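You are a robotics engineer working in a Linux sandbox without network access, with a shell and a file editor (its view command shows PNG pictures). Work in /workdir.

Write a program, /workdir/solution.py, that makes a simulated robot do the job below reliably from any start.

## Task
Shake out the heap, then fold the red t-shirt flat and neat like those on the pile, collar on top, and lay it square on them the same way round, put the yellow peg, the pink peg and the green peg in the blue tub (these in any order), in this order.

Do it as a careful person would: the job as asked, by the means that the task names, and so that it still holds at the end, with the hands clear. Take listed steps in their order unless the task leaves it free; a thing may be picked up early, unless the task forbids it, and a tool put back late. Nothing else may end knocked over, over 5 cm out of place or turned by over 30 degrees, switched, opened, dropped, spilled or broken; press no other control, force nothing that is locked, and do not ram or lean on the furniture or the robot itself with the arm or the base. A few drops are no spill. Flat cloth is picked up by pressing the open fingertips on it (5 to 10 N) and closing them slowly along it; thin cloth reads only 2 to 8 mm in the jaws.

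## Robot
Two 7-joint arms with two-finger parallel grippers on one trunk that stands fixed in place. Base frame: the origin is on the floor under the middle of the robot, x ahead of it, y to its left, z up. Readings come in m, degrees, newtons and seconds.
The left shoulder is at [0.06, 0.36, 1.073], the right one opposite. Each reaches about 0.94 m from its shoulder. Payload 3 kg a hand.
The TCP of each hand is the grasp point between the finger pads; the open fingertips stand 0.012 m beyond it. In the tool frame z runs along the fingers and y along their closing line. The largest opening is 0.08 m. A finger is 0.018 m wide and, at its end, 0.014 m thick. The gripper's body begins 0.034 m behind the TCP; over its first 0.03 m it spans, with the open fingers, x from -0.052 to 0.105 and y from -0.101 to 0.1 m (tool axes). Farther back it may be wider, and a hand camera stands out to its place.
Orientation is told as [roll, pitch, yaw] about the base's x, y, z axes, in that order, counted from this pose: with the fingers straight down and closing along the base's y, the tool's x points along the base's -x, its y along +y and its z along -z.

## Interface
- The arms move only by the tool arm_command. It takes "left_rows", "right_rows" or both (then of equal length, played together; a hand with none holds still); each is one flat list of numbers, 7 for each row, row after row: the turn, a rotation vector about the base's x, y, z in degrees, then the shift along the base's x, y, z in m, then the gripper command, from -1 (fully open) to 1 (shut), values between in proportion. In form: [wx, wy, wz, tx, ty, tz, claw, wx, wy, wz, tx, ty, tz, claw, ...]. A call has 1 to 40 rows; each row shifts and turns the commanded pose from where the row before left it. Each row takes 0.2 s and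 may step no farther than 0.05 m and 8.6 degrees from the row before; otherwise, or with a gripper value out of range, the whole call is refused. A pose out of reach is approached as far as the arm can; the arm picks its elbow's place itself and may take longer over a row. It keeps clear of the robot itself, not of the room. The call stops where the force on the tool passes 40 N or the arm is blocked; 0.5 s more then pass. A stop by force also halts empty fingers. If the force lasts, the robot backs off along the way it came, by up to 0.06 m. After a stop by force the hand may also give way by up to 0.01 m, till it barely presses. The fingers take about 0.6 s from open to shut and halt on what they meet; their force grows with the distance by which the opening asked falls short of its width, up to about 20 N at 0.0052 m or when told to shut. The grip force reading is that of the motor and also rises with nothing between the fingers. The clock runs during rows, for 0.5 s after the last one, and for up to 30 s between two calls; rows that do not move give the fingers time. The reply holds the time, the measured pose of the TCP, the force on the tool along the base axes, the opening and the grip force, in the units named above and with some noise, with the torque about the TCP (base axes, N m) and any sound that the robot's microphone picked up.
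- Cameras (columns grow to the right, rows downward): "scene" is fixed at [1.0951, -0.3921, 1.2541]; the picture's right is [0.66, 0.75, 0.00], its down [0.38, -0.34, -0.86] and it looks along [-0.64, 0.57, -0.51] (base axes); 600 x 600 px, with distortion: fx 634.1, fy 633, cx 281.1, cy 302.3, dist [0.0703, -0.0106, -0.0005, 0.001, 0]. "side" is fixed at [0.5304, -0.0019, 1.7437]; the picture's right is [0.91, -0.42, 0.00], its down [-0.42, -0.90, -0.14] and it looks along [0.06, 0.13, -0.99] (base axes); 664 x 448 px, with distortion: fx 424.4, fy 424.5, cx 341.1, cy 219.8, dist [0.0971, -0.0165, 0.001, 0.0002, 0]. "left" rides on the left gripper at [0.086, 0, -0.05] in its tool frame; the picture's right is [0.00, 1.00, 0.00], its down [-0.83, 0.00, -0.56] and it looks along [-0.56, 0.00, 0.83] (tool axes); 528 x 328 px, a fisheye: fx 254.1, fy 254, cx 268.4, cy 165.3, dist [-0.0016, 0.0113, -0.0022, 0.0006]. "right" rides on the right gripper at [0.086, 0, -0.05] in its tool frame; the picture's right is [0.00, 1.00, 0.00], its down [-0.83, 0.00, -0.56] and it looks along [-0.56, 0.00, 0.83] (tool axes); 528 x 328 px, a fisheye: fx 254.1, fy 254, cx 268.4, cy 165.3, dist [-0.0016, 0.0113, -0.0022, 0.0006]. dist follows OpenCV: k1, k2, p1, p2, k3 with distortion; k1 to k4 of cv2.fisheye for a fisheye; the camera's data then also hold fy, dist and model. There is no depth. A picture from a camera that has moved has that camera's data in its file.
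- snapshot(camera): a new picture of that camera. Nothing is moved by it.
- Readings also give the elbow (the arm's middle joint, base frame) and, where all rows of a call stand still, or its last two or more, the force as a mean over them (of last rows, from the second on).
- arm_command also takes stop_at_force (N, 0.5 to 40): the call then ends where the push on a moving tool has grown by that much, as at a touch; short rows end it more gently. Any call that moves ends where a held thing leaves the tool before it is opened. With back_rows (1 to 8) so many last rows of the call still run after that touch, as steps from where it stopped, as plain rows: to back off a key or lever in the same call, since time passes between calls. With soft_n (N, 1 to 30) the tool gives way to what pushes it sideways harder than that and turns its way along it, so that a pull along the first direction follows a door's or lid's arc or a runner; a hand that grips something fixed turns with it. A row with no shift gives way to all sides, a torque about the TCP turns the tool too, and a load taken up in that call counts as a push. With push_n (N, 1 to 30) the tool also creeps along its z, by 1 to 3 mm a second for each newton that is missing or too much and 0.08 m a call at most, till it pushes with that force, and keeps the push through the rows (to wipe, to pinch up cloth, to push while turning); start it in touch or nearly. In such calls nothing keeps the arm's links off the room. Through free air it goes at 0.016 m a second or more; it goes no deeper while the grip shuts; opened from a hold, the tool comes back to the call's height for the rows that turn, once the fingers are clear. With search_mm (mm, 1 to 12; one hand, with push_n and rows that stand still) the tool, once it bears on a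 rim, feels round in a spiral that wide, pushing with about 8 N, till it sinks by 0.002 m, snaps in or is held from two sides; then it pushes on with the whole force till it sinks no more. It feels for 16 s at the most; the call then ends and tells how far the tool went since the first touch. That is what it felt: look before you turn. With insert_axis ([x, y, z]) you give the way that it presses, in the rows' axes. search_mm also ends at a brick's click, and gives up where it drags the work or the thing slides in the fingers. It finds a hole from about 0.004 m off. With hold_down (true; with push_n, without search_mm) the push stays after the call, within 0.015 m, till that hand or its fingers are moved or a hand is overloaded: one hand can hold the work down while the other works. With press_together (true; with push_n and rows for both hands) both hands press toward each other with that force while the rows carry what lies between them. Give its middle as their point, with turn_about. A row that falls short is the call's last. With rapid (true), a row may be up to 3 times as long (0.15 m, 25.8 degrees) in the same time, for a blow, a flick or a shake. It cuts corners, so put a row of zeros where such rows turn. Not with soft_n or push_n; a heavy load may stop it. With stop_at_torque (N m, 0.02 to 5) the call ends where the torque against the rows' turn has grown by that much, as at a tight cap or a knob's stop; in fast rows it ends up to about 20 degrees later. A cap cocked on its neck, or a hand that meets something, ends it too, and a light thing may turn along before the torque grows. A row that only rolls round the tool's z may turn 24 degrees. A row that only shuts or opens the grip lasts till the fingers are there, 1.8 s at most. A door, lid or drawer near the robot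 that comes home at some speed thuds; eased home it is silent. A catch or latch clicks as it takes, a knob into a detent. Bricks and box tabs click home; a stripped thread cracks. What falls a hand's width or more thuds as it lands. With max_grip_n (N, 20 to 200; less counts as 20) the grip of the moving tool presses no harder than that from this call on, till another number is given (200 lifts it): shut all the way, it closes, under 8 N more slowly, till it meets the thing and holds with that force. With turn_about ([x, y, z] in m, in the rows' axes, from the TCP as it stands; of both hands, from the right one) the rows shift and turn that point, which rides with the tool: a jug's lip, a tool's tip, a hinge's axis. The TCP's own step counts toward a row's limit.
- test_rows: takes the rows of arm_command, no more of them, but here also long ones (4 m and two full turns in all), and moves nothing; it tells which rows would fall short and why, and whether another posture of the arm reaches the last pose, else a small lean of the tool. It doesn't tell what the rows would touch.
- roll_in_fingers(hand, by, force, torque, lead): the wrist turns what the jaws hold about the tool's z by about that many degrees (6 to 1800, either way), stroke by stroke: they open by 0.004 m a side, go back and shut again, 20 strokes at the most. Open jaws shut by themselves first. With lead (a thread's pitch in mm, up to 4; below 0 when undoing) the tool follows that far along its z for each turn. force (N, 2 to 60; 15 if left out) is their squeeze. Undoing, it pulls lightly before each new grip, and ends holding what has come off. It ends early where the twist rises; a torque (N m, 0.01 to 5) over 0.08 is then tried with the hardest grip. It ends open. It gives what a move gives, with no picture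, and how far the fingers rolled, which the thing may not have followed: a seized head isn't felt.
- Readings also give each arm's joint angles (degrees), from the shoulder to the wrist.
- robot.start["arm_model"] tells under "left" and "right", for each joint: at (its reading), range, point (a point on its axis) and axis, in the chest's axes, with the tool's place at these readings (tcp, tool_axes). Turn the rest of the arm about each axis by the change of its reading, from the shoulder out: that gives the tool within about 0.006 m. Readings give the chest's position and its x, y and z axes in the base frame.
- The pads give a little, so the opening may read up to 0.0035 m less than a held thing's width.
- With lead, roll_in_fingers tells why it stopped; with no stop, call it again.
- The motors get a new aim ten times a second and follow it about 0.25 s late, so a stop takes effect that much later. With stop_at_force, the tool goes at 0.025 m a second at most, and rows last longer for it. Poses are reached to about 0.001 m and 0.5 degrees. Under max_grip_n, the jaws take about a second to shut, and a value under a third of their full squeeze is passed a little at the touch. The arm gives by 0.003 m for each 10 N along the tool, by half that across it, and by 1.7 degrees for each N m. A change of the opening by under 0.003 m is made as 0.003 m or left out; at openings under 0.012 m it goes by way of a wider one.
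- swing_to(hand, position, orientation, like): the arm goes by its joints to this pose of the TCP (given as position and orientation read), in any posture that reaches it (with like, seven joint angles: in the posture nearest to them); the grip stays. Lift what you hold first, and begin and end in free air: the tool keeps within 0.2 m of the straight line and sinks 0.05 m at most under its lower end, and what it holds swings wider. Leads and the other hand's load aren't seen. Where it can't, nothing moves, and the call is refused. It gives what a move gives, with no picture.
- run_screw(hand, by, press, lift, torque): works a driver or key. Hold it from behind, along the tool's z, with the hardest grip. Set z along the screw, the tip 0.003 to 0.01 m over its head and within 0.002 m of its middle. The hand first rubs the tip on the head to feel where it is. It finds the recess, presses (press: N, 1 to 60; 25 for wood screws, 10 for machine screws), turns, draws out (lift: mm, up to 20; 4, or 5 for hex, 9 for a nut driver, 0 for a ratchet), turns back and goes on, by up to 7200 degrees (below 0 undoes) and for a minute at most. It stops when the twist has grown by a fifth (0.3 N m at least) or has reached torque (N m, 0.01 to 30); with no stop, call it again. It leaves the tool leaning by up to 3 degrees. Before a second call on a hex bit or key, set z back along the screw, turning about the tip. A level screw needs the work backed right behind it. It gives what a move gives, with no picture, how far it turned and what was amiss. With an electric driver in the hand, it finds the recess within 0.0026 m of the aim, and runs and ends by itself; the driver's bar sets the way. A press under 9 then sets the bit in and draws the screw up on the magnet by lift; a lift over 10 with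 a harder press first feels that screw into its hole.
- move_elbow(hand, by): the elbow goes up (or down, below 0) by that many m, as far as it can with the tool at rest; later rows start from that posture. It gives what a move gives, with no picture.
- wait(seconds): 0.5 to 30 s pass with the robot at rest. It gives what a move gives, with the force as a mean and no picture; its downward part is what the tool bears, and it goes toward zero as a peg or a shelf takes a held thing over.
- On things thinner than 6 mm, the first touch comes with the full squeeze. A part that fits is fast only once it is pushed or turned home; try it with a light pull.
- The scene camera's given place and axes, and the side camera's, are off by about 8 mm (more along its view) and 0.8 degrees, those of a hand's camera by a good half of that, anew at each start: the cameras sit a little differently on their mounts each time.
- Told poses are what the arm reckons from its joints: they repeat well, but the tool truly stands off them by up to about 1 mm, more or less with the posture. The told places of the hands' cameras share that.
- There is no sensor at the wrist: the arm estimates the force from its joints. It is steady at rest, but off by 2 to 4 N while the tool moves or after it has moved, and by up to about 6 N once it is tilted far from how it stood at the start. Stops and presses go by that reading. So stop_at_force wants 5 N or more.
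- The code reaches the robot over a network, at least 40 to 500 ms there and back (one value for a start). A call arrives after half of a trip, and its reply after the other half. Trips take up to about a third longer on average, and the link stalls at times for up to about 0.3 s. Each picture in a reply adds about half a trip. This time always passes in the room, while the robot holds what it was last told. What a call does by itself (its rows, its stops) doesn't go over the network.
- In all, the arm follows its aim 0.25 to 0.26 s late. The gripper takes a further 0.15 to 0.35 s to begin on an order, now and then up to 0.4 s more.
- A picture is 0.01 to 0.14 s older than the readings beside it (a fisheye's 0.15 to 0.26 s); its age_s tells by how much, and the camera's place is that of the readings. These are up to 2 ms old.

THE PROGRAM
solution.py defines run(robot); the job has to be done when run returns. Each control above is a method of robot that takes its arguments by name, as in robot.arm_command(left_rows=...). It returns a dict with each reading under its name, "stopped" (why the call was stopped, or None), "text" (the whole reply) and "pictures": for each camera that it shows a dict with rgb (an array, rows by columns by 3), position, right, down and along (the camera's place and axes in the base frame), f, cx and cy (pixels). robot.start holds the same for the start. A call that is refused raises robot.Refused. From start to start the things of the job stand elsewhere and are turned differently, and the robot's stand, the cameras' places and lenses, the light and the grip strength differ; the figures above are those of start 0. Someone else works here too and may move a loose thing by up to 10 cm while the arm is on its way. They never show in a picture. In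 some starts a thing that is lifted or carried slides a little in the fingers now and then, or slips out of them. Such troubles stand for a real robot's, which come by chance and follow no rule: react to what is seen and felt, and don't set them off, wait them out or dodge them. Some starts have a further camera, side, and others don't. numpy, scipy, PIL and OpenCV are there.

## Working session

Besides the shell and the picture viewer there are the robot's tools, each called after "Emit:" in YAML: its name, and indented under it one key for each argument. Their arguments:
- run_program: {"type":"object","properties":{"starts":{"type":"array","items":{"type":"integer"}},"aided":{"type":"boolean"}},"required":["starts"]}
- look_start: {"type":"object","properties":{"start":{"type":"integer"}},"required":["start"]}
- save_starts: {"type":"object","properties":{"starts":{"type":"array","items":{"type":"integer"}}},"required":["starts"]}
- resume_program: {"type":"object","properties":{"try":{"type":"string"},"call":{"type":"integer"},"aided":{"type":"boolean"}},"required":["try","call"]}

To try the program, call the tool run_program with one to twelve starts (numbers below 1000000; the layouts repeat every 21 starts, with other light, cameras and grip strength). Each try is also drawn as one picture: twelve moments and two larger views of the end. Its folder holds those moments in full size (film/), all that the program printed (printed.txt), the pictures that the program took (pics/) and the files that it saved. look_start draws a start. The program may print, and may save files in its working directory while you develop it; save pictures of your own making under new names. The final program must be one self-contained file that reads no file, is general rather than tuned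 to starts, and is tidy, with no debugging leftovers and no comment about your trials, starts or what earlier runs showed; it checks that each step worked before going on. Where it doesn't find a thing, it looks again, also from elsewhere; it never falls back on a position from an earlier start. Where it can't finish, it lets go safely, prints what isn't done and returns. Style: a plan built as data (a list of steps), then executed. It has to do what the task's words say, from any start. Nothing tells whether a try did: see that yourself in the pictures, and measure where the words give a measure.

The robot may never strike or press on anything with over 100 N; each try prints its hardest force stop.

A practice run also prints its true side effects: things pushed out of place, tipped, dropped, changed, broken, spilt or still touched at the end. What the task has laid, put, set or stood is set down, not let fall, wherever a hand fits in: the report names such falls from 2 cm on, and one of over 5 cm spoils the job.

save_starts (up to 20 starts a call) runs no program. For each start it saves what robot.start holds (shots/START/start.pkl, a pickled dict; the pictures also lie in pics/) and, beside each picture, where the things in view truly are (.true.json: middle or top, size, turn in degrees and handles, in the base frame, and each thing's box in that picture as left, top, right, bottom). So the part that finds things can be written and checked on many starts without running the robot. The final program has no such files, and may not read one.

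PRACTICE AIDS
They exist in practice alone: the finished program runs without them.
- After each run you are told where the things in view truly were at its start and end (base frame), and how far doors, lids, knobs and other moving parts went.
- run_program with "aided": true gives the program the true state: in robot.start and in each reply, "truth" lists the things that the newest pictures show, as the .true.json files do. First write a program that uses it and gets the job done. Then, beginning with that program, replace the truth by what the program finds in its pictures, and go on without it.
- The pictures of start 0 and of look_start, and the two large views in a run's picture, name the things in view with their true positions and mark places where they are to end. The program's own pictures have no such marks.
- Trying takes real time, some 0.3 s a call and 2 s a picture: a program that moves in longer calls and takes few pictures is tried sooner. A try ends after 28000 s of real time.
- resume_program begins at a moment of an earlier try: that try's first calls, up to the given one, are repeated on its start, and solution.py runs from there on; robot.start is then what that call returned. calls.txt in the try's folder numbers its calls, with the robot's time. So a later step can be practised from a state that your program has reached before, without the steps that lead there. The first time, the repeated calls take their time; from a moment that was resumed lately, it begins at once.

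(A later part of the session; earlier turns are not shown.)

```bash
cd /workdir && cat dev/e6.py dev/e11.py dev/three.py dev/e19.py
```

```text
class Job:
    def __init__(self, robot):
        self.robot, self.arms = robot, Arms(robot)
        self.table = 0.74
        self.edge = 0.52
        self.mid = robot.truth['small red t-shirt']['centre'][1]
        self.inward = {}

    def view(self, hand):
        picture = self.robot.snapshot(camera=hand)["pictures"][hand]
        return View(picture, self.arms.frame, self.arms.balls(OTHER[hand], self.arms.pose(OTHER[hand])))

    def lookout(self, hand):
        return self.arms.leaning(hand, (0.68, self.mid + 0.2 * SIDE[hand]), self.table + 0.43, -90 * SIDE[hand])

    def look(self, hands=HANDS, tag='look'):
        self.arms.move({h: self.lookout(h) for h in hands}, gaps={h: FULL_GAP for h in hands}, rest=1, speed=0.24)
        self.views = [self.view(h) for h in hands]
        mask = shirt_map(self.views, self.table + 0.006)
        own = self.robot.own(); note(tag,'area', area(mask), 'own', own.round(3).tolist(), self.robot.truth['small red t-shirt']['lies_open'])
        dump(tag, self.views, self.table + 0.006, marks=own[:, :2], mask=mask)
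        return mask

    def floor_at(self, xy):
        y = np.asarray(xy)[..., 1] - self.mid
        x = np.asarray(xy)[..., 0]
        return self.table + np.where((y < -0.235) & (x > 0.6), 0.095, np.where(y > 0.21, 0.055, 0.0))

    def pinch_poses(self, hand, xy, inward, slack=90):
        found = []
        for off in np.arange(-slack, slack + 1, 15):
            for flip in (0, 180):
                yaw = wrap(inward + off + flip, self.arms.bearing(hand, xy) - SIDE[hand] * 45)
                for lean in (0, 10, -10, 18, -18, -28):
                    p = pose(xy, self.table + TIP, yaw, towards(yaw) * lean)
                    under = p[:3] + UNDERSIDE @ tool_axes(p).T
                    if self.arms.reaches(hand, p) and (under[:, 2] > self.floor_at(under) + 0.004).all():
                        found.append((abs(off) / 45 + abs(lean) / 20 + abs(yaw + 60 * SIDE[hand]) / 120, p))
                        break
        return sorted(found, key=lambda f: f[0])

    def pinch(self, poses, gap=0.06, above=0.1):
        arms = self.arms
        arms.move({h: [at_height(p, self.table + above), at_height(p, self.table + 0.035), at_height(p, self.table + 0.024)] for h, p in poses.items()},
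                  gaps={h: gap for h in poses}, speed=(0.24, 0.2, 0.06))
        arms.jaws({h: 0.0 for h in poses}, wait_rows=5, push_n=7)

    def held(self, hand):
        return self.arms.opening(hand) > 0.0005

    def tip(self, mask, score, depth=0.02):
        edge = outline(mask)
        tip = edge[np.argmax(score(edge))]
        near = MAP_XY[mask & (np.linalg.norm(MAP_XY - tip, axis=2) < 0.05)]
        inward = unit(near.mean(axis=0) - tip)
        return tip + inward * depth, heading(inward)

    def take(self, hand, xy, inward, above=0.1):
        options = self.pinch_poses(hand, xy, inward)
        o = OTHER[hand]
        options = [f for f in options if self.arms.room_between({hand: f[1], o: self.arms.pose(o)}) > 0.02]
        if not options: raise Trouble('no pose')
        p = options[0][1]; note('take', hand, p, inward)
        self.pinch({hand: p}, above=above)
        self.inward[hand] = wrap(inward - p[3])

    def aside(self, hand):
        return pose((0.55, self.mid + 0.36 * SIDE[hand]), 1.12, -60 * SIDE[hand])

    def trail(self, hand):
        """hang from one hand, shake, lay it out toward that hand's side"""
        arms, g = self.arms, SIDE[hand]
        p = arms.pose(hand); o = OTHER[hand]
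        yaw = arms.yaw_within_range(hand, (0.66, self.mid), wrap(-90 * g - self.inward[hand], -60 * g))
        top = arms.leaning(hand, (0.66, self.mid - 0.1 * g), self.table + 0.62, yaw, least=25)
        arms.move({hand: [shifted(p, dz=0.12), top], o: [shifted(arms.pose(o), dz=0.1 if arms.pose(o)[2] < 1.1 else 0), self.aside(o)]}, gaps={o: FULL_GAP})
        if not self.held(hand): raise Trouble('empty')
        arms.shake([hand]); note('hang', self.robot.own().round(3).tolist())
        arms.move({hand: [arms.leaning(hand, (0.66, self.mid - 0.13 * g), self.table + 0.52, yaw, least=20),
                          arms.leaning(hand, (0.64, self.mid + 0.20 * g), self.table + 0.18, yaw),
                          arms.leaning(hand, (0.63, self.mid + 0.27 * g), self.table + 0.16, yaw)]}, speed=0.2)
        mask = self.look([o], 'trail')
        xy, inward = self.tip(mask, lambda e: -g * e[:, 1])
        self.take(o, xy, inward)

    def pair(self, x, z, w, least=0):
        arms = self.arms; out = {}
        for h in HANDS:
            xy = (x, self.mid + SIDE[h] * w / 2)
            yaw = arms.yaw_within_range(h, xy, wrap(-90 * SIDE[h] - self.inward[h], -60 * SIDE[h]))
            out[h] = arms.leaning(h, xy, z, yaw, least=least)
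        return out

    def pairs(self, *poses, **k):
        return self.arms.move({h: [p[h] for p in poses] for h in HANDS}, **k)

    def stretch(self, w, wmax, z):
        arms = self.arms
        up = {h: shifted(arms.pose(h), dz=0.08) for h in HANDS}
        self.pairs(up, self.pair(0.62, z, w - 0.03, 15), self.pair(0.62, z, w, 15), speed=(0.2, 0.22, 0.05))
        if not all(map(self.held, HANDS)): raise Trouble('empty')
        arms.move({h: shifted(arms.pose(h), dy=SIDE[h] * (wmax - w) / 2) for h in HANDS}, speed=0.025, stop_at_force=5)
        w = arms.pose('left')[1] - arms.pose('right')[1] - 0.03
        self.pairs(self.pair(0.62, z, w, 15), speed=0.1)
        arms.shake(HANDS); note('stretched', w, self.robot.own().round(3).tolist())
        return w

def run(robot):
    robot = Spy(robot); j = Job(robot); arms = j.arms
    try:
        mask = j.look(tag='heap'); c = MAP_XY[mask].mean(axis=0)
        xy, inward = j.tip(mask, lambda e: np.linalg.norm(e - c, axis=1) - 2 * np.maximum(e[:, 0] - 0.8, 0))
        hand = min(HANDS, key=lambda h: np.linalg.norm(xy - arms.shoulder(h)[:2]))
        arms.move({OTHER[hand]: j.aside(OTHER[hand])})
        j.take(hand, xy, inward, above=0.16)
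        j.trail(hand)
        arms.jaws({hand: 0.06})
        j.trail(OTHER[hand])
        w = j.stretch(0.40, 0.60, 1.2)
        j.pairs(j.pair(0.50, 1.06, w), j.pair(0.56, 0.98, w), j.pair(0.76, 0.86, w - 0.02), j.pair(0.79, 0.85, w - 0.06), speed=0.16)
        arms.jaws({'right': 0.06})
        arms.move({'right': shifted(arms.pose('right'), dy=-0.03, dz=0.1)})
        mask = j.look(['right'], 'diag')
        xy, inward = j.tip(mask, lambda e: -e[:, 0])
        xy[0] = max(xy[0], 0.54)
        j.take('right', xy, inward)
        w = j.stretch(0.24, 0.5, 1.27)
        j.pairs(j.pair(0.82, 1.22, w), j.pair(0.82, 1.10, w), j.pair(0.60, 0.85, w), j.pair(0.53, 0.78, w), speed=0.16)
        arms.jaws({h: 0.05 for h in HANDS})
        arms.move({h: shifted(arms.pose(h), dx=-0.02, dz=0.1) for h in HANDS})
        j.look(tag='flat')
    except Trouble as e:
        note('TROUBLE', e); print(e)

def run(robot):
    robot = Spy(robot); j = Job(robot); arms = j.arms; T = 0.74
    try:
        j.mid = -0.01
        arms.jaws({'left': 0.06})
        arms.move({'left': shifted(arms.pose('left'), dy=0.03, dz=0.1)})
        mask = j.look(['left'], 'diag'); L = Lie(mask)
        s = max((1, -1), key=lambda s: L.shows('cuff', s))
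        xy = L.place(0.056, 0.138 * s)
        yaw = wrap(L.down + 15 * s, -90, 180); note(L.pose, s, xy, yaw)
        p = pose(xy, T + TIP, yaw)
        j.pinch({'left': p}, gap=0.04)
        hem = arms.pose('right')
        yaws = {'left': wrap(yaw + (-90 - L.down), -90), 'right': 90}; note(yaws)
        w = 0.30; ys = {h: j.mid + SIDE[h] * w / 2 for h in HANDS}
        j.pairs({h: shifted(arms.pose(h), dz=0.08) for h in HANDS}, natural(j, 0.64, 0.52, ys, yaws))
        w = taut(j, 0.12); ys = {h: j.mid + SIDE[h] * w / 2 for h in HANDS}
        j.pairs(natural(j, 0.64, 0.52, ys, yaws)); arms.shake(HANDS, strokes=2, depth=0.09); note('hang', w, robot.own().tolist())
        j.pairs(*[natural(j, x, h, ys, yaws) for x, h in ((0.91, 0.45), (0.91, 0.38), (0.78, 0.25), (0.62, 0.08), (0.57, 0.03))], speed=0.16)
        arms.jaws({h: 0.04 for h in HANDS})
        arms.move({h: shifted(arms.pose(h), dz=0.1) for h in HANDS}, speed=0.15)
        mask = j.look(tag='sideways'); L = Lie(mask); note(L.pose)
        s = max((1, -1), key=lambda s: L.place(0.2, s)[0])
        ends = sorted([L.place(0.036, 0.095 * s), L.place(0.405, 0.095 * s)], key=lambda p: -p[1])
        axis = heading(ends[0] - ends[1])
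        j.pinch({'left': arms.leaning('left', ends[0], T + TIP, axis - 180), 'right': arms.leaning('right', ends[1], T + TIP, axis)}, gap=0.045)
        yaws = {'left': -90, 'right': 90}; w = 0.35; ys = {h: j.mid + SIDE[h] * w / 2 for h in HANDS}
        j.pairs(natural(j, 0.74, 0.14, ys, yaws), natural(j, 0.66, 0.46, ys, yaws))
        w = taut(j, 0.08); ys = {h: j.mid + SIDE[h] * w / 2 for h in HANDS}
        j.pairs(natural(j, 0.66, 0.46, ys, yaws)); arms.shake(HANDS, strokes=2, depth=0.07); note('hang', w, robot.own().tolist())
        lay_under(j, 0.59, 1, 0.18, ys, yaws, 0.34)
        mask = j.look(tag='strip')
    except Trouble as e:
        note('TROUBLE', e); print(e)

def abreast(j, centre, facing, width, z, splay=0.0, least=0.0, twist=None):
    out = {}
    for h in HANDS:
        n = towards(facing + 90) * SIDE[h]
        xy = np.asarray(centre) + n * width / 2
        yaw = facing - 90 * SIDE[h] + (twist[h] if twist else 0)
        radial = towards(j.arms.bearing(h, xy))
        radial = towards(facing) if splay else radial
        for lean in np.arange(least, 70, 2.5):
            p = pose(xy, z, yaw, radial * lean - n * splay)
            if j.arms.limb(h, p)[2] >= 0: break
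        out[h] = p
    return out

def let_go(j, gap=0.04):
    j.arms.jaws({h: gap for h in HANDS})
    j.arms.move({h: shifted(j.arms.pose(h), dz=0.1) for h in HANDS}, speed=0.15)

def lay_strip(j, crease, facing, way, w, length=0.18, drop=0.34):
    pts = [(0.18, drop + 0.08), (0.16, drop), (0.0, length + 0.015), (-0.03, length + 0.01), (0.01, length - 0.005), (0.5 * length - 0.01, 0.5 * length + 0.02), (length - 0.03, 0.045), (length - 0.01, 0.03)]
    j.pairs(*[abreast(j, crease + towards(facing) * way * d, facing, w, j.table + h) for d, h in pts], speed=[0.2] + [0.12] * 7)
    let_go(j)

def rect(mask, near):
    (c, s, a) = cv2.minAreaRect(outline(mask).astype(np.float32) * 1000)
    if abs(wrap(a, near, 180) - near) > 45: s, a = s[::-1], a + 90
    return np.array(c) / 1000, np.array(s) / 1000, wrap(a, near, 180)

def spine_pinch(j, centre, facing, w, z, gap=0.04, push=7, roll=0):
    """facing: heading of the collar"""
    best = []
    for sl in (0, 5, 10, 14, 18, -5, -10):
        for sr in (0, 5, 10, 14, 18, -5, -10):
            ps = {}
            for h, s in (('left', sl), ('right', sr)):
                n = towards(facing + 90) * SIDE[h]
                ps[h] = pose(centre + n * w / 2, z + TIP, facing - 90 * SIDE[h], -n * s + towards(facing) * roll)
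            if all(j.arms.reaches(h, ps[h]) for h in HANDS):
                best.append((min(j.arms.room_between(ps), 0.06) - 0.0003 * (abs(sl) + abs(sr)), sl, sr, ps))
    _, sl, sr, ps = max(best, key=lambda b: b[0]); note('spine', _, sl, sr, j.arms.room_between(ps))
    arms = j.arms
    wide = {h: at_height(p, z + 0.2) + np.r_[towards(facing + 90) * SIDE[h] * 0.02 - (0.04, 0), 0, 0, 0, 0] for h, p in ps.items()}
    arms.move({h: [wide[h], at_height(p, z + 0.08), at_height(p, z + 0.04), at_height(p, z + 0.03)] for h, p in ps.items()},
              gaps={h: gap for h in ps}, speed=(0.24, 0.2, 0.2, 0.06))
    arms.jaws({h: 0.0 for h in ps}, wait_rows=5, push_n=push)

def lay_packet(j, spine, facing, w, z, length=0.21):
    pts = [(length + 0.02, length + 0.05), (length + 0.02, length + 0.015), (length * 0.55, length * 0.55 + 0.015), (0.045, 0.06), (0.012, 0.03)]
    j.pairs(*[abreast(j, spine + towards(facing) * d, facing, w, z + h, splay=12) for d, h in pts], speed=[0.15] + [0.1] * 4)
    let_go(j)

def shot(j, tag):
    v = j.robot.snapshot(camera='scene')['pictures']['scene']; cv2.imwrite(f'v9{tag}.jpg', v['rgb'][..., ::-1])

def spine_pinch2(j, centre, facing, w, z, splay, gap, push, roll=0):
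    ps = {}
    for h in HANDS:
        n = towards(facing + 90) * SIDE[h]
        ps[h] = pose(centre + n * w / 2, z + TIP, facing - 90 * SIDE[h], -n * splay[h] + towards(facing) * roll)
    arms = j.arms; note('spine', [arms.reaches(h, ps[h]) for h in HANDS], arms.room_between(ps))
    wide = {h: at_height(p, z + 0.2) + np.r_[towards(facing + 90) * SIDE[h] * 0.03 - (0.04, 0), 0, 0, 0, 0] for h, p in ps.items()}
    arms.move({h: [wide[h], at_height(p, z + 0.08), at_height(p, z + 0.04), at_height(p, z + 0.03)] for h, p in ps.items()},
              gaps={h: gap for h in ps}, speed=(0.24, 0.2, 0.2, 0.06))
    arms.jaws({h: 0.0 for h in ps}, wait_rows=5, push_n=push)

def run(robot):
    robot = Spy(robot); j = Job(robot); arms = j.arms; T = 0.74
    try:
        j.mid = -0.01
        c, s, a = np.array([0.687, -0.038]), (0.436, 0.187), 65.15
        spine = c + towards(a) * (s[0] / 2 - 0.217); w = 0.095
        spine_pinch2(j, spine, a, w, T, {'left': 20, 'right': 16}, gap=0.07, push=11)
        j.pairs(abreast(j, spine, a, w, T + 0.12, splay=18), abreast(j, spine, a - 10, w, T + 0.28, splay=18), abreast(j, (0.70, -0.1), 0, w, T + 0.28, splay=18), speed=0.12)
        shot(j, '0_hang')
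        length = 0.21; sp = np.array([0.55, -0.13])
        pts = [(length + 0.02, length + 0.05), (length + 0.02, length + 0.015), (length * 0.55, length * 0.55 + 0.015), (0.045, 0.06), (0.012, 0.03)]
        j.pairs(*[abreast(j, sp + towards(0) * d, 0, w, T + h, splay=18) for d, h in pts], speed=[0.15] + [0.1] * 4)
        let_go(j)
        mask = j.look(tag='packet'); note(rect(mask, 0)); shot(j, '2_on')
    except Exception as e:
        note('TROUBLE', traceback.format_exc()); print(e)
```

```bash
cd /workdir && cat dev/pile2.py dev/e16.py dev/e17.py dev/devlog.py dev/f1.py mk.sh dev/fake.py dev/lib.py; ls old/src_v1
```

```text
PILE = np.array([0.229, 0.189]); PILE_H = 0.042

def over(j, xy, tag):
    arms = j.arms
    arms.move({'left': arms.leaning('left', np.asarray(xy) - (0.11, 0), j.table + 0.38, 0)}, gaps={'left': FULL_GAP}, rest=1)
    v = j.view('left'); cv2.imwrite(f'v9{tag}.jpg', v.picture['rgb'][..., ::-1])
    note(tag, [(k[7:11], t.get('centre'), t.get('yaw') + 90) for k, t in j.robot.truth.items() if 'folded' in k], j.robot.truth['blue tub']['centre'])
    return v

def pile_pose(j, xy, tag):
    v = over(j, xy, tag)
    m = largest(opened(common_part([v], j.table + 0.036, lambda v: v.colour('green')), 0.02))
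    c, s, a = rect(m, 0); c = c + towards(a) * 0.008; note('pile', c, s, a)
    return np.r_[c, a]

def against(j, hand, at, side, offset, lean, flip, back=0.0):
    """side: inward normal relative to the pile's heading"""
    n = at[2] + side; u, t = towards(n), towards(n + 90)
    depth = PILE[0 if side == 0 else 1] / 2 + 0.009 + 0.012 * np.sin(np.radians(lean)) + back
    xy = at[:2] - u * depth + t * offset
    yaw = wrap(n + 180 * flip, j.arms.bearing(hand, xy) - SIDE[hand] * 45)
    roll = 5 * np.sign(t @ towards(j.arms.bearing(hand, xy))) * (side != 0)
    return pose(xy, j.table + 0.006 + TIP + 0.009 * np.sin(np.radians(lean)) + 0.054 * abs(np.sin(np.radians(roll))), yaw, u * lean + t * roll)

def shove(j, start, goal, side, lean):
    arms = j.arms; way = goal[:2] - start[:2]
    mean = (start + goal) / 2; u, t = towards(mean[2] + side), towards(mean[2] + side + 90)
    ideal = -PILE[0 if side == 0 else 1] / 2 * (way @ t) / (way @ u) - 0.012 * (goal[2] - start[2]) / 57.3 / np.linalg.norm(way)
    found = []
    for hand in HANDS:
        for flip in (0, 1):
            for offset in np.arange(-0.06, 0.061, 0.005):
                path = [against(j, hand, start, side, offset, lean, flip, 0.02)] + [against(j, hand, start + (goal - start) * k, side, offset, lean, flip) for k in np.linspace(0, 1, 5)]
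                if all(arms.reaches(hand, p) for p in path):
                    found.append((abs(offset - ideal) + 0.002 * (hand == 'right'), hand, offset, path))
    miss, hand, offset, path = min(found, key=lambda f: f[0]); note('shove', hand, start, goal, 'ideal', round(ideal, 3), 'offset', round(offset, 3))
    o = OTHER[hand]
    if hand == 'right': arms.move({'left': j.aside('left')})
    arms.move({hand: [shifted(path[0], dx=-0.03, dz=0.14), shifted(path[0], dz=0.07), path[0]]}, speed=(0.22, 0.2, 0.1), gaps={hand: FULL_GAP})
    end = path[-1] - np.r_[0.02 * towards(goal[2] + side), 0, 0, 0, 0]
    arms.move({hand: path[1:] + [end, shifted(end, dx=-0.02, dz=0.12)]}, speed=[0.05] * 6 + [0.15])
    if hand == 'right': arms.move({'right': j.aside('right')})

def pull(j, at, way):
    arms = j.arms; u = towards(at[2])
    p = pose(at[:2] - u * (PILE[0] / 2 - 0.022), j.table + PILE_H + TIP - 0.008, at[2] - 90, u * 12)
    arms.move({'left': [shifted(p, dz=0.08), shifted(p, dz=0.002)]}, speed=(0.2, 0.1))
    arms.move({'left': [arms.pose('left')]}, rest=6, push_n=10)
    arms.move({'left': [shifted(arms.pose('left'), *way / 0.85)]}, speed=0.015, push_n=10)
    arms.move({'left': [shifted(arms.pose('left'), dz=0.1)]})

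def run(robot):
    robot = Spy(robot); j = Job(robot); arms = j.arms; T = 0.74
    try:
        j.mid = -0.01
        arms.move({'right': j.aside('right')})
        home = at = pile_pose(j, (0.86, 0.38), '0')
        shove(j, at, np.array([0.85, 0.11, -8]), -90, 5)
        at = pile_pose(j, (0.85, 0.11), '1')
        pull(j, at, np.array([0.775, 0.11]) - at[:2])
        at = pile_pose(j, (0.775, 0.11), '2')
        mask = j.look(tag='packet'); c, s, a = rect(mask, 0); note(c, s, a)
    except Exception as e:
        note('TROUBLE', traceback.format_exc()); print(e)

def red_on_pile(j, xy, tag):
    v = over(j, xy, tag); m = shirt_map([v], j.table + 0.06); note('red', rect(m, 0), MAP_XY[m].mean(axis=0), j.robot.truth['small red t-shirt'])
    return m

def run(robot):
    robot = Spy(robot); j = Job(robot); arms = j.arms; T = 0.74
    try:
        j.mid = -0.01; at = np.array([0.767, 0.109, -8.0]); w = 0.13
        spine = np.array([0.528 + 0.018, -0.131])
        spine_pinch(j, spine, 0, w, T, gap=0.05, push=11, roll=4)
        j.pairs(abreast(j, spine + (0.04, 0), 0, w, T + 0.12, splay=18), abreast(j, spine + (0.14, 0), 0, w, T + 0.29, splay=20), abreast(j, (0.70, -0.1), 0, w, T + 0.30, splay=24), speed=0.12)
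        shot(j, '0_hang')
        j.pairs(abreast(j, (0.8, 0.1), at[2], w, T + 0.31, splay=24), speed=0.12)
        s0 = at[:2] - towards(at[2]) * 0.105; z = T + PILE_H; length = 0.2
        pts = [(length + 0.02, length + 0.05), (length + 0.02, length + 0.015), (length * 0.55, length * 0.55 + 0.015), (0.05, 0.06), (0.02, 0.03)]
        j.pairs(*[abreast(j, s0 + towards(at[2]) * d, at[2], w, z + h, splay=24 if h > 0.1 else 18) for d, h in pts], speed=[0.15] + [0.1] * 4)
        let_go(j)
        arms.move({'right': j.aside('right')})
        red_on_pile(j, at[:2], '1'); shot(j, '2_on')
    except Exception as e:
        note('TROUBLE', traceback.format_exc()); print(e)


import time, pickle, traceback
_log=open('log.txt','w'); _t0=time.time(); _n=[0]; _spy=[None]
np.set_printoptions(precision=3,suppress=True,linewidth=200)
def note(*a): print(*a,file=_log,flush=True)
def truth(name,st):
    t=_spy[0].truth.get(name)
    if t is None: return None
    return 'truly', turn(-st.arms.frame)@t['centre'], t.get('yaw',0)-st.arms.frame
class Spy:
    def __init__(s,r): s.r=r; s.start=r.start; s.Refused=r.Refused; s.n=0; s.truth={t['name']:t for t in r.start.get('truth',[])}; s.t=r.start['time_s']; _spy[0]=s
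    def __getattr__(s,name):
        def f(**k):
            r=getattr(s.r,name)(**k); s.n+=1
            s.truth.update({t['name']:t for t in r.get('truth',[])})
            if 'left_position' in r:
                s.t=r['time_s']
                o={a:b for a,b in k.items() if 'rows' not in a}
                note(f"  #{s.n} t={r['time_s']} w={time.time()-_t0:.0f} {o or ''}",*[f"{h[0].upper()}{np.array(r[h+'_position'])}{np.array(r[h+'_orientation']).round().astype(int)}F{np.array(r[h+'_force'])} {r[h+'_finger_gap']*1000:.1f}mm {r[h+'_grip_force']}N" for h in HANDS if h+'_rows' in k or name!='arm_command'],(r['stopped'] or '')[:120], r['text'].split('time_s')[0][:240].strip() if not r['stopped'] else '')
            return r
        return f
    def own(s):
        t=s.truth.get('small red t-shirt')
        return None if t is None else np.array(t['own_corners']+[t['neck']])
def shot(st,tag):
    _n[0]+=1; v=st.robot.snapshot(camera='scene')['pictures']['scene']; cv2.imwrite(f'v{_n[0]:02d}_{tag}.jpg',v['rgb'][...,::-1])
def dump(tag,st,mask=None):
    _n[0]+=1; name=f'v{_n[0]:02d}_{tag}'; views=st.views; z=st.top+0.006; own=_spy[0].own()
    if own is not None: own=own@turn(st.arms.frame)
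    note('DUMP',name,'call',_spy[0].n,'' if mask is None else f'area {area(mask):.4f}')
    pickle.dump(dict(views=[v.picture for v in views],clear=[np.packbits(v.clear) for v in views],z=z,frame=st.arms.frame,own=own,truth=_spy[0].truth,edge=st.edge,lane=st.lane),open(name+'.pkl','wb'))
    acc=np.zeros((*MAP_XY.shape[:2],3)); W=np.zeros(MAP_XY.shape[:2])+1e-9
    for v in views:
        rgb,c=v.from_above(z,v.picture['rgb'],v.clear); w=c/(np.linalg.norm(MAP_XY-v.position[:2],axis=2)**2+0.05)**6
        acc+=rgb*w[...,None]; W+=w
    im=np.ascontiguousarray((acc/W[...,None]).astype(np.uint8)[...,::-1])
    if mask is not None and mask.any(): cv2.polylines(im,[cell_of(outline(mask)).astype(np.int32)],True,(255,255,255),1)
    cv2.drawContours(im,cv2.findContours((st.heights>0).astype(np.uint8),cv2.RETR_LIST,cv2.CHAIN_APPROX_NONE)[0],-1,(0,200,255),1)
    if own is not None and mask is not None:
        for p in own: cv2.circle(im,tuple(int(x) for x in cell_of(np.array(p))),4,(255,255,0),1)
    cv2.imwrite(name+'.jpg',im[50:400,190:720][::-1,::-1])

PEGS = ("yellow", "pink", "green")
def run(robot):
    st = Station(Spy(robot))
    try:
        survey(st)
        st.arms.move({'right': st.aside('right')})
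        st.look_over(nearest_hand(st, np.array([0.85, st.mid + 0.35])), (0.86, st.mid + 0.35), 0.0)
        for c in PEGS: put_peg(st, c)
    except Exception as e:
        note('TROUBLE', traceback.format_exc()); print(repr(e))
#!/bin/bash
# mk.sh [extra dev files]  -> dev build;  mk.sh final -> tidy build
cd /workdir
if [ "$1" = final ]; then cat src/*.py | grep -v '#dev$' > solution.py; else cat src/*.py dev/devlog.py "$@" > solution.py; fi
python3 -m py_compile solution.py
"""dry run: a robot that just integrates the rows and returns saved pictures"""
import pickle,sys,json,runpy,os,numpy as np
from scipy.spatial.transform import Rotation as Rot
class Fake:
    class Refused(Exception): pass
    def __init__(s,n):
        s.start=pickle.load(open(f'/workdir/shots/{n}/start.pkl','rb')); s.start['truth']=json.load(open(f'/workdir/shots/{n}/pics/000_side.true.json'))['things']; s.s=dict(s.start)
    def arm_command(s,**k):
        for h in('left','right'):
            if h+'_rows' in k:
                r=np.array(k[h+'_rows']).reshape(-1,7); m=3 if k.get('rapid') else 1
                assert len(r)<=40 and np.linalg.norm(r[:,:3],axis=1).max()<=8.6*m and np.linalg.norm(r[:,3:6],axis=1).max()<=0.05*m and abs(r[:,6]).max()<=1,r
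                R=Rot.from_euler('xyz',s.s[h+'_orientation'],degrees=True)
                for w in r: R=Rot.from_rotvec(w[:3],degrees=True)*R
                s.s[h+'_orientation']=R.as_euler('xyz',degrees=True); s.s[h+'_position']=np.array(s.s[h+'_position'])+r[:,3:6].sum(0); s.s[h+'_finger_gap']=max(0.008,(1-r[-1,6])*0.04); n=len(r)
        s.s['stopped']=None
        for h in('left','right'):
            if 'stop_at_force' in k and s.s[h+'_position'][2]<0.752: s.s[h+'_position'][2]=0.752; s.s['stopped']='as much as was asked'
        s.s['time_s']=round(s.s['time_s']+n*.2+.7,1)
        return dict(s.s)
    def wait(s,seconds): return dict(s.s)
    def snapshot(s,camera): return {'pictures':s.start['pictures']}
os.makedirs('/tmp/fake',exist_ok=True); os.chdir('/tmp/fake')
runpy.run_path('/workdir/solution.py')['run'](Fake(int(sys.argv[1])))
import pickle,glob,re,os,time
for _f in sorted(glob.glob('/workdir/src/[a-y]_*.py')): exec(compile(open(_f).read(),_f,'exec'))
np.set_printoptions(precision=3,suppress=True,linewidth=200)
def note(*a): pass
def dump(*a): pass
def truth(*a): pass
def shot(*a): pass
def load(f,frame=0):
    d=pickle.load(open(f,'rb')); vs=[]
    for p,c in zip(d['views'],d['clear']):
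        v=View(p,d.get('frame',frame)); v.clear=np.unpackbits(c)[:v.clear.size].reshape(v.clear.shape)>0; vs.append(v)
    return vs,d['z']
class NoRobot:
    start={h+'_finger_gap':0.08 for h in HANDS}
def station_of(f):
    d=pickle.load(open(f,'rb')); st=Station(NoRobot()); st.views,z=load(f); st.top=z-0.006; st.edge=d.get('edge') or 0.512; st.lane=d.get('lane'); st.arms.frame=d.get('frame',0); st.truth=d.get('truth'); st.own=d.get('own')
    return st
def top(views,z):
    acc=np.zeros((*MAP_XY.shape[:2],3)); W=np.zeros(MAP_XY.shape[:2])+1e-9
    for v in views:
        rgb,c=v.from_above(z,v.picture['rgb'],v.clear); w=c/(np.linalg.norm(MAP_XY-v.position[:2],axis=2)**2+0.05)**6
        acc+=rgb*w[...,None]; W+=w
    return np.ascontiguousarray((acc/W[...,None]).astype(np.uint8)[...,::-1])
def sheet(ims,cols,out='/workdir/dev/m.jpg'):
    ims=list(ims)
    while len(ims)%cols: ims.append(np.zeros_like(ims[0]))
    cv2.imwrite(out,np.vstack([np.hstack(ims[i:i+cols]) for i in range(0,len(ims),cols)]))
a_head.py
b_arms.py
c_view.py
d_pattern.py
```

```bash
cd /workdir && cat dev/two.py dev/e12.py dev/e13.py dev/e14.py dev/e15.py dev/e18.py dev/show.sh dev/mont.py; ls runs | tail -40; cat dev/t_lie.py
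```

```text
def natural(j, x, h, ys, yaws, least=0):
    return {k: j.arms.leaning(k, (x, ys[k]), j.table + h, yaws[k], least=least if h < 0.3 else 12) for k in HANDS}

def taut(j, extra=0.08):
    arms = j.arms
    arms.move({h: shifted(arms.pose(h), dy=SIDE[h] * extra / 2) for h in HANDS}, speed=0.025, stop_at_force=5)
    return arms.pose('left')[1] - arms.pose('right')[1] - 0.012

def lay_under(j, crease, way, length, ys, yaws, drop):
    """way: +1 the last motion is away from the robot"""
    pts = [(0.18, drop + 0.04), (0.16, drop), (0.0, length + 0.015), (-0.03, length + 0.01), (0.01, length - 0.005), (0.5 * length - 0.01, 0.5 * length + 0.02), (length - 0.03, 0.045), (length - 0.01, 0.03)]
    j.pairs(*[natural(j, crease + way * d, h, ys, yaws) for d, h in pts], speed=[0.2] + [0.12] * 7)
    j.arms.jaws({h: 0.04 for h in HANDS})
    j.arms.move({h: shifted(j.arms.pose(h), dz=0.1) for h in HANDS}, speed=0.15)


def run(robot):
    robot = Spy(robot); j = Job(robot); arms = j.arms; T = 0.74
    try:
        j.mid = -0.01
        mask = j.look(tag='strip'); c, a = find_pile(j, j.views)
        arms.move({'right': j.aside('right')})
        j.pinch({'left': pose((0.69, -0.012), T + TIP, 0)}, gap=0.05)
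        p = arms.pose('left'); u = towards(a); top = 0.782
        arms.move({'left': [shifted(p, dz=0.3), arms.leaning('left', (0.75, 0.2), 1.08, -60)]}, speed=0.15)
        v = robot.snapshot(camera='scene')['pictures']['scene']; cv2.imwrite('v90_hang.jpg', v['rgb'][..., ::-1])
        arms.move({'left': [arms.leaning('left', c + u * d, top + h, a - 90, most=85) for d, h in ((0.10, 0.27), (0.10, 0.21), (0.0, 0.12), (-0.08, 0.045), (-0.10, 0.03))]}, speed=0.12)
        arms.jaws({'left': 0.04})
        arms.move({'left': shifted(arms.pose('left'), dz=0.08, dx=-0.02)}, speed=0.12)
        pile_look(j, c, 'placed')
    except Trouble as e:
        note('TROUBLE', e); print(e)

def run(robot):
    robot = Spy(robot); j = Job(robot); arms = j.arms; T = 0.74
    try:
        j.mid = -0.01
        mask = j.look(tag='strip')
        c, s, a = rect(mask, 65); note(c, s, a)
        spine = c + towards(a) * (s[0] / 2 - 0.217); w = s[1] - 0.03
        spine_pinch(j, spine, a, w, T)
        j.pairs(abreast(j, spine, a, w, T + 0.12, splay=14), abreast(j, spine, a - 10, w, T + 0.28, splay=14), abreast(j, (0.70, -0.1), 0, w, T + 0.28, splay=12), speed=0.12)
        shot(j, '0_hang')
        lay_packet(j, np.array([0.55, -0.13]), 0, w, T)
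        mask = j.look(tag='packet'); note(rect(mask, 0))
    except Exception as e:
        note('TROUBLE', traceback.format_exc()); print(e)

def run(robot):
    robot = Spy(robot); j = Job(robot); arms = j.arms; T = 0.74
    try:
        j.mid = -0.01
        c, s, a = np.array([0.687, -0.038]), (0.436, 0.187), 65.15
        spine = c + towards(a) * (s[0] / 2 - 0.217); w = s[1] - 0.05
        spine_pinch(j, spine, a, w, T, gap=0.07, push=11)
        j.pairs(abreast(j, spine, a, w, T + 0.12, splay=16), abreast(j, spine, a - 10, w, T + 0.28, splay=16), abreast(j, (0.70, -0.1), 0, w, T + 0.28, splay=12), speed=0.12)
        shot(j, '0_hang')
        lay_packet(j, np.array([0.55, -0.13]), 0, w, T)
        mask = j.look(tag='packet'); note(rect(mask, 0))
    except Exception as e:
        note('TROUBLE', traceback.format_exc()); print(e)

def slabs(j, tag):
    arms = j.arms
    arms.move({'left': arms.leaning('left', (0.72, 0.28), 1.12, -20)}, gaps={'left': FULL_GAP}, rest=1)
    v = j.view('left'); cv2.imwrite(f'v9{tag}.jpg', v.picture['rgb'][..., ::-1])
    note(tag, [(k, t.get('centre'), t.get('yaw')) for k, t in j.robot.truth.items() if 'folded' in k])
    return find_pile(j, [v])

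def run(robot):
    robot = Spy(robot); j = Job(robot); arms = j.arms; T = 0.74
    j.mid = -0.01
    arms.move({'right': j.aside('right')})
    c, a = slabs(j, '0')
    for tag, n, v, yaw, lean, dx, step in (('1', 20, 0.012, 0, (0, 0), -0.04, [0, 0.04, 0, 0, 0, 0]), ('2', 10, 0.012, -90, (12, 0), -0.105, [0, -0.04, 0, 0, 0, 0]), ('3', 14, 0.02, 0, (20, 0), -0.03, [-0.03, 0, 0, 0, 0, 0]), ('4', 25, 0.008, 0, (0, 0), -0.03, [0.03, 0, 0, 0, 0, 0])):
        try:
            p = pose((min(c[0] + dx, 0.84), c[1]), 0.782 + TIP + (0.004 if tag == '3' else -0.008 if tag == '2' else 0), yaw, lean)
            arms.move({'left': [shifted(p, dz=0.08), shifted(p, dz=0.002)]}, speed=(0.2, 0.1))
            arms.move({'left': [arms.pose('left')]}, rest=8, push_n=n)
            arms.move({'left': [arms.pose('left') + np.array(step)]}, speed=v, push_n=n)
        except Exception as e:
            note('TROUBLE', e)
        arms.move({'left': [shifted(arms.pose('left'), dz=0.1)]})
        c, a = slabs(j, tag)

def run(robot):
    robot = Spy(robot); j = Job(robot); arms = j.arms; T = 0.74
    for centre, facing, splay in (((0.66, -0.05), 0, 18), ((0.66, -0.05), 0, 23), ((0.68, -0.04), 65, 20)):
        try:
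            j.pairs(abreast(j, centre, facing / 2, 0.25, 1.0, splay=splay), abreast(j, centre, facing, 0.17, 0.93, splay=splay), gaps={h: 0.07 for h in HANDS})
            for w in np.arange(0.14, 0.05, -0.01):
                ps = abreast(j, centre, facing, w, 0.93, splay=splay)
                j.pairs(ps, speed=0.05)
                now = {h: arms.pose(h) for h in HANDS}; d = np.linalg.norm(now['left'][:3] - now['right'][:3])
                note('W', facing, splay, round(w, 3), round(d, 4), round(arms.room_between(ps), 3))
                if d > w + 0.008: break
        except Exception as e:
            note('TROUBLE', e)
#!/bin/bash
# show.sh RUN cols width [film frames...]
cd /workdir; rm -f dev/m.jpg; r=$1; c=$2; w=$3; shift 3; f=$(ls runs/$r*/v*.jpg 2>/dev/null)
for k in "$@"; do f="$f $(ls runs/$r*/film/$k*)"; done
python3 dev/mont.py $c $w $f; date
import sys,cv2,numpy as np
def mont(files,out,cols=3,w=600,h=None):
    ims=[]
    for f in files:
        im=cv2.imread(f) if isinstance(f,str) else f
        hh=h or int(w*0.7)
        k=min(w/im.shape[1],hh/im.shape[0]); im=cv2.resize(im,None,fx=k,fy=k,interpolation=cv2.INTER_AREA if k<1 else cv2.INTER_CUBIC)
        c=np.zeros((hh,w,3),np.uint8); c[:im.shape[0],:im.shape[1]]=im[:hh,:w]
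        if isinstance(f,str): cv2.putText(c,f.replace('runs/','').replace('pics/','').replace('.png',''),(3,14),0,0.5,(0,255,255),1)
        ims.append(c)
    while len(ims)%cols: ims.append(np.zeros_like(ims[0]))
    cv2.imwrite(out,np.vstack([np.hstack(ims[i:i+cols]) for i in range(0,len(ims),cols)]))
if __name__=='__main__':
    mont(sys.argv[3:],'/workdir/dev/m.jpg',int(sys.argv[1]),int(sys.argv[2]))
009_start19
009_start2
009_start20
009_start3
009_start7
010_start19
011_start7
012_start7
013_start7
014_start7
015_start7
016_start19
017_start19
018_start19
019_start19
020_start19
021_start19
022_start19
023_start19
024_start13
024_start17
024_start5
024_start8
025_start19
026_start19
027_start19
028_start19
029_start19
030_start0
030_start1
030_start10
030_start11
030_start2
030_start3
030_start4
030_start5
030_start6
030_start7
030_start8
030_start9
exec(open('/workdir/dev/lib.py').read())
ims=[]
def part(L,s,lo,hi):
    k=(PATTERN[:,1]*s>0.04)&(PATTERN[:,0]>=lo)&(PATTERN[:,0]<hi); return L.agrees[k].mean()
for f in sorted(glob.glob('runs/009_start*/v04_diag.pkl')+glob.glob('runs/009_start*/v05_flat.pkl')+glob.glob('runs/016_start*/v0[12]*.pkl')):
    vs,z=load(f); m=shirt_map(vs,z); t=time.time(); L=Lie(m); t=time.time()-t
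    fish=common_part(vs,z,lambda v:v.colour('yellow'))&m
    print(f[5:],f'{t:.1f}s area {area(m):.3f} all {L.agrees.mean():.2f} down {L.down:.0f}',[(s,[round(part(L,s,*r),1) for r in((0,.1),(.1,.2),(.2,.33),(.33,.43))]) for s in(1,-1)].__repr__().replace('np.float64',''),'fish %.4f'%area(fish),(middle(fish)-L.pose[:2])@turn(L.down)[:2,:2] if fish.any() else '')
    im=top(vs,z); P=L.pose[:2]+PATTERN@turn(L.down)[:2,:2].T
    for p,a in zip(P,L.agrees): cv2.circle(im,tuple(int(x) for x in cell_of(p)),2,(0,255,0) if a else (0,0,0),-1)
    ims.append(cv2.resize(np.ascontiguousarray(im[50:370,220:620][::-1,::-1]),None,fx=.75,fy=.75,interpolation=cv2.INTER_AREA))
sheet(ims,5)
```

View /workdir/start0/pics/000_side.png

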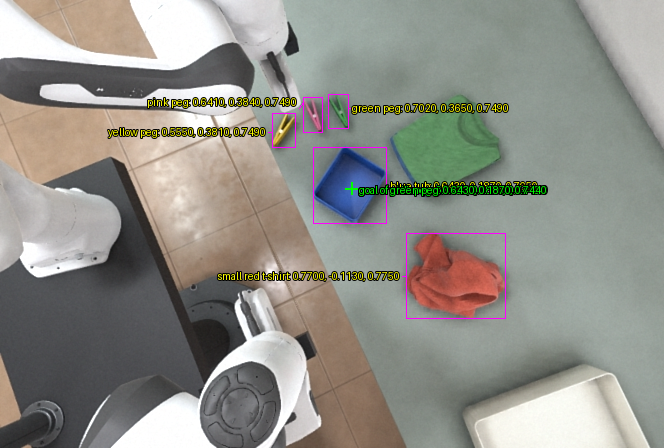

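```bash
cd /workdir && ls runs/016_start19 runs/018_start19 runs/026_start19 runs/028_start19 | head -70; python3 dev/mont.py 4 400 runs/016_start19/v*.jpg runs/018_start19/v*.jpg runs/028_start19/v*.jpg runs/026_start19/v*.jpg
```

```text
runs/016_start19:
calls.txt
film
film.png
log.txt
pics
printed.txt
solution.py
v01_diag.jpg
v01_diag.pkl
v02_sideways.jpg
v02_sideways.pkl
v03_strip.jpg
v03_strip.pkl

runs/018_start19:
calls.txt
film
film.png
log.txt
pics
printed.txt
solution.py
v01_strip.jpg
v01_strip.pkl

runs/026_start19:
calls.txt
film
film.png
log.txt
pics
printed.txt
solution.py
v90_hang.jpg
v91.jpg
v92_on.jpg

runs/028_start19:
calls.txt
film
film.png
log.txt
pics
printed.txt
solution.py
v01_packet.jpg
v01_packet.pkl
v90_hang.jpg
v92_on.jpg
```

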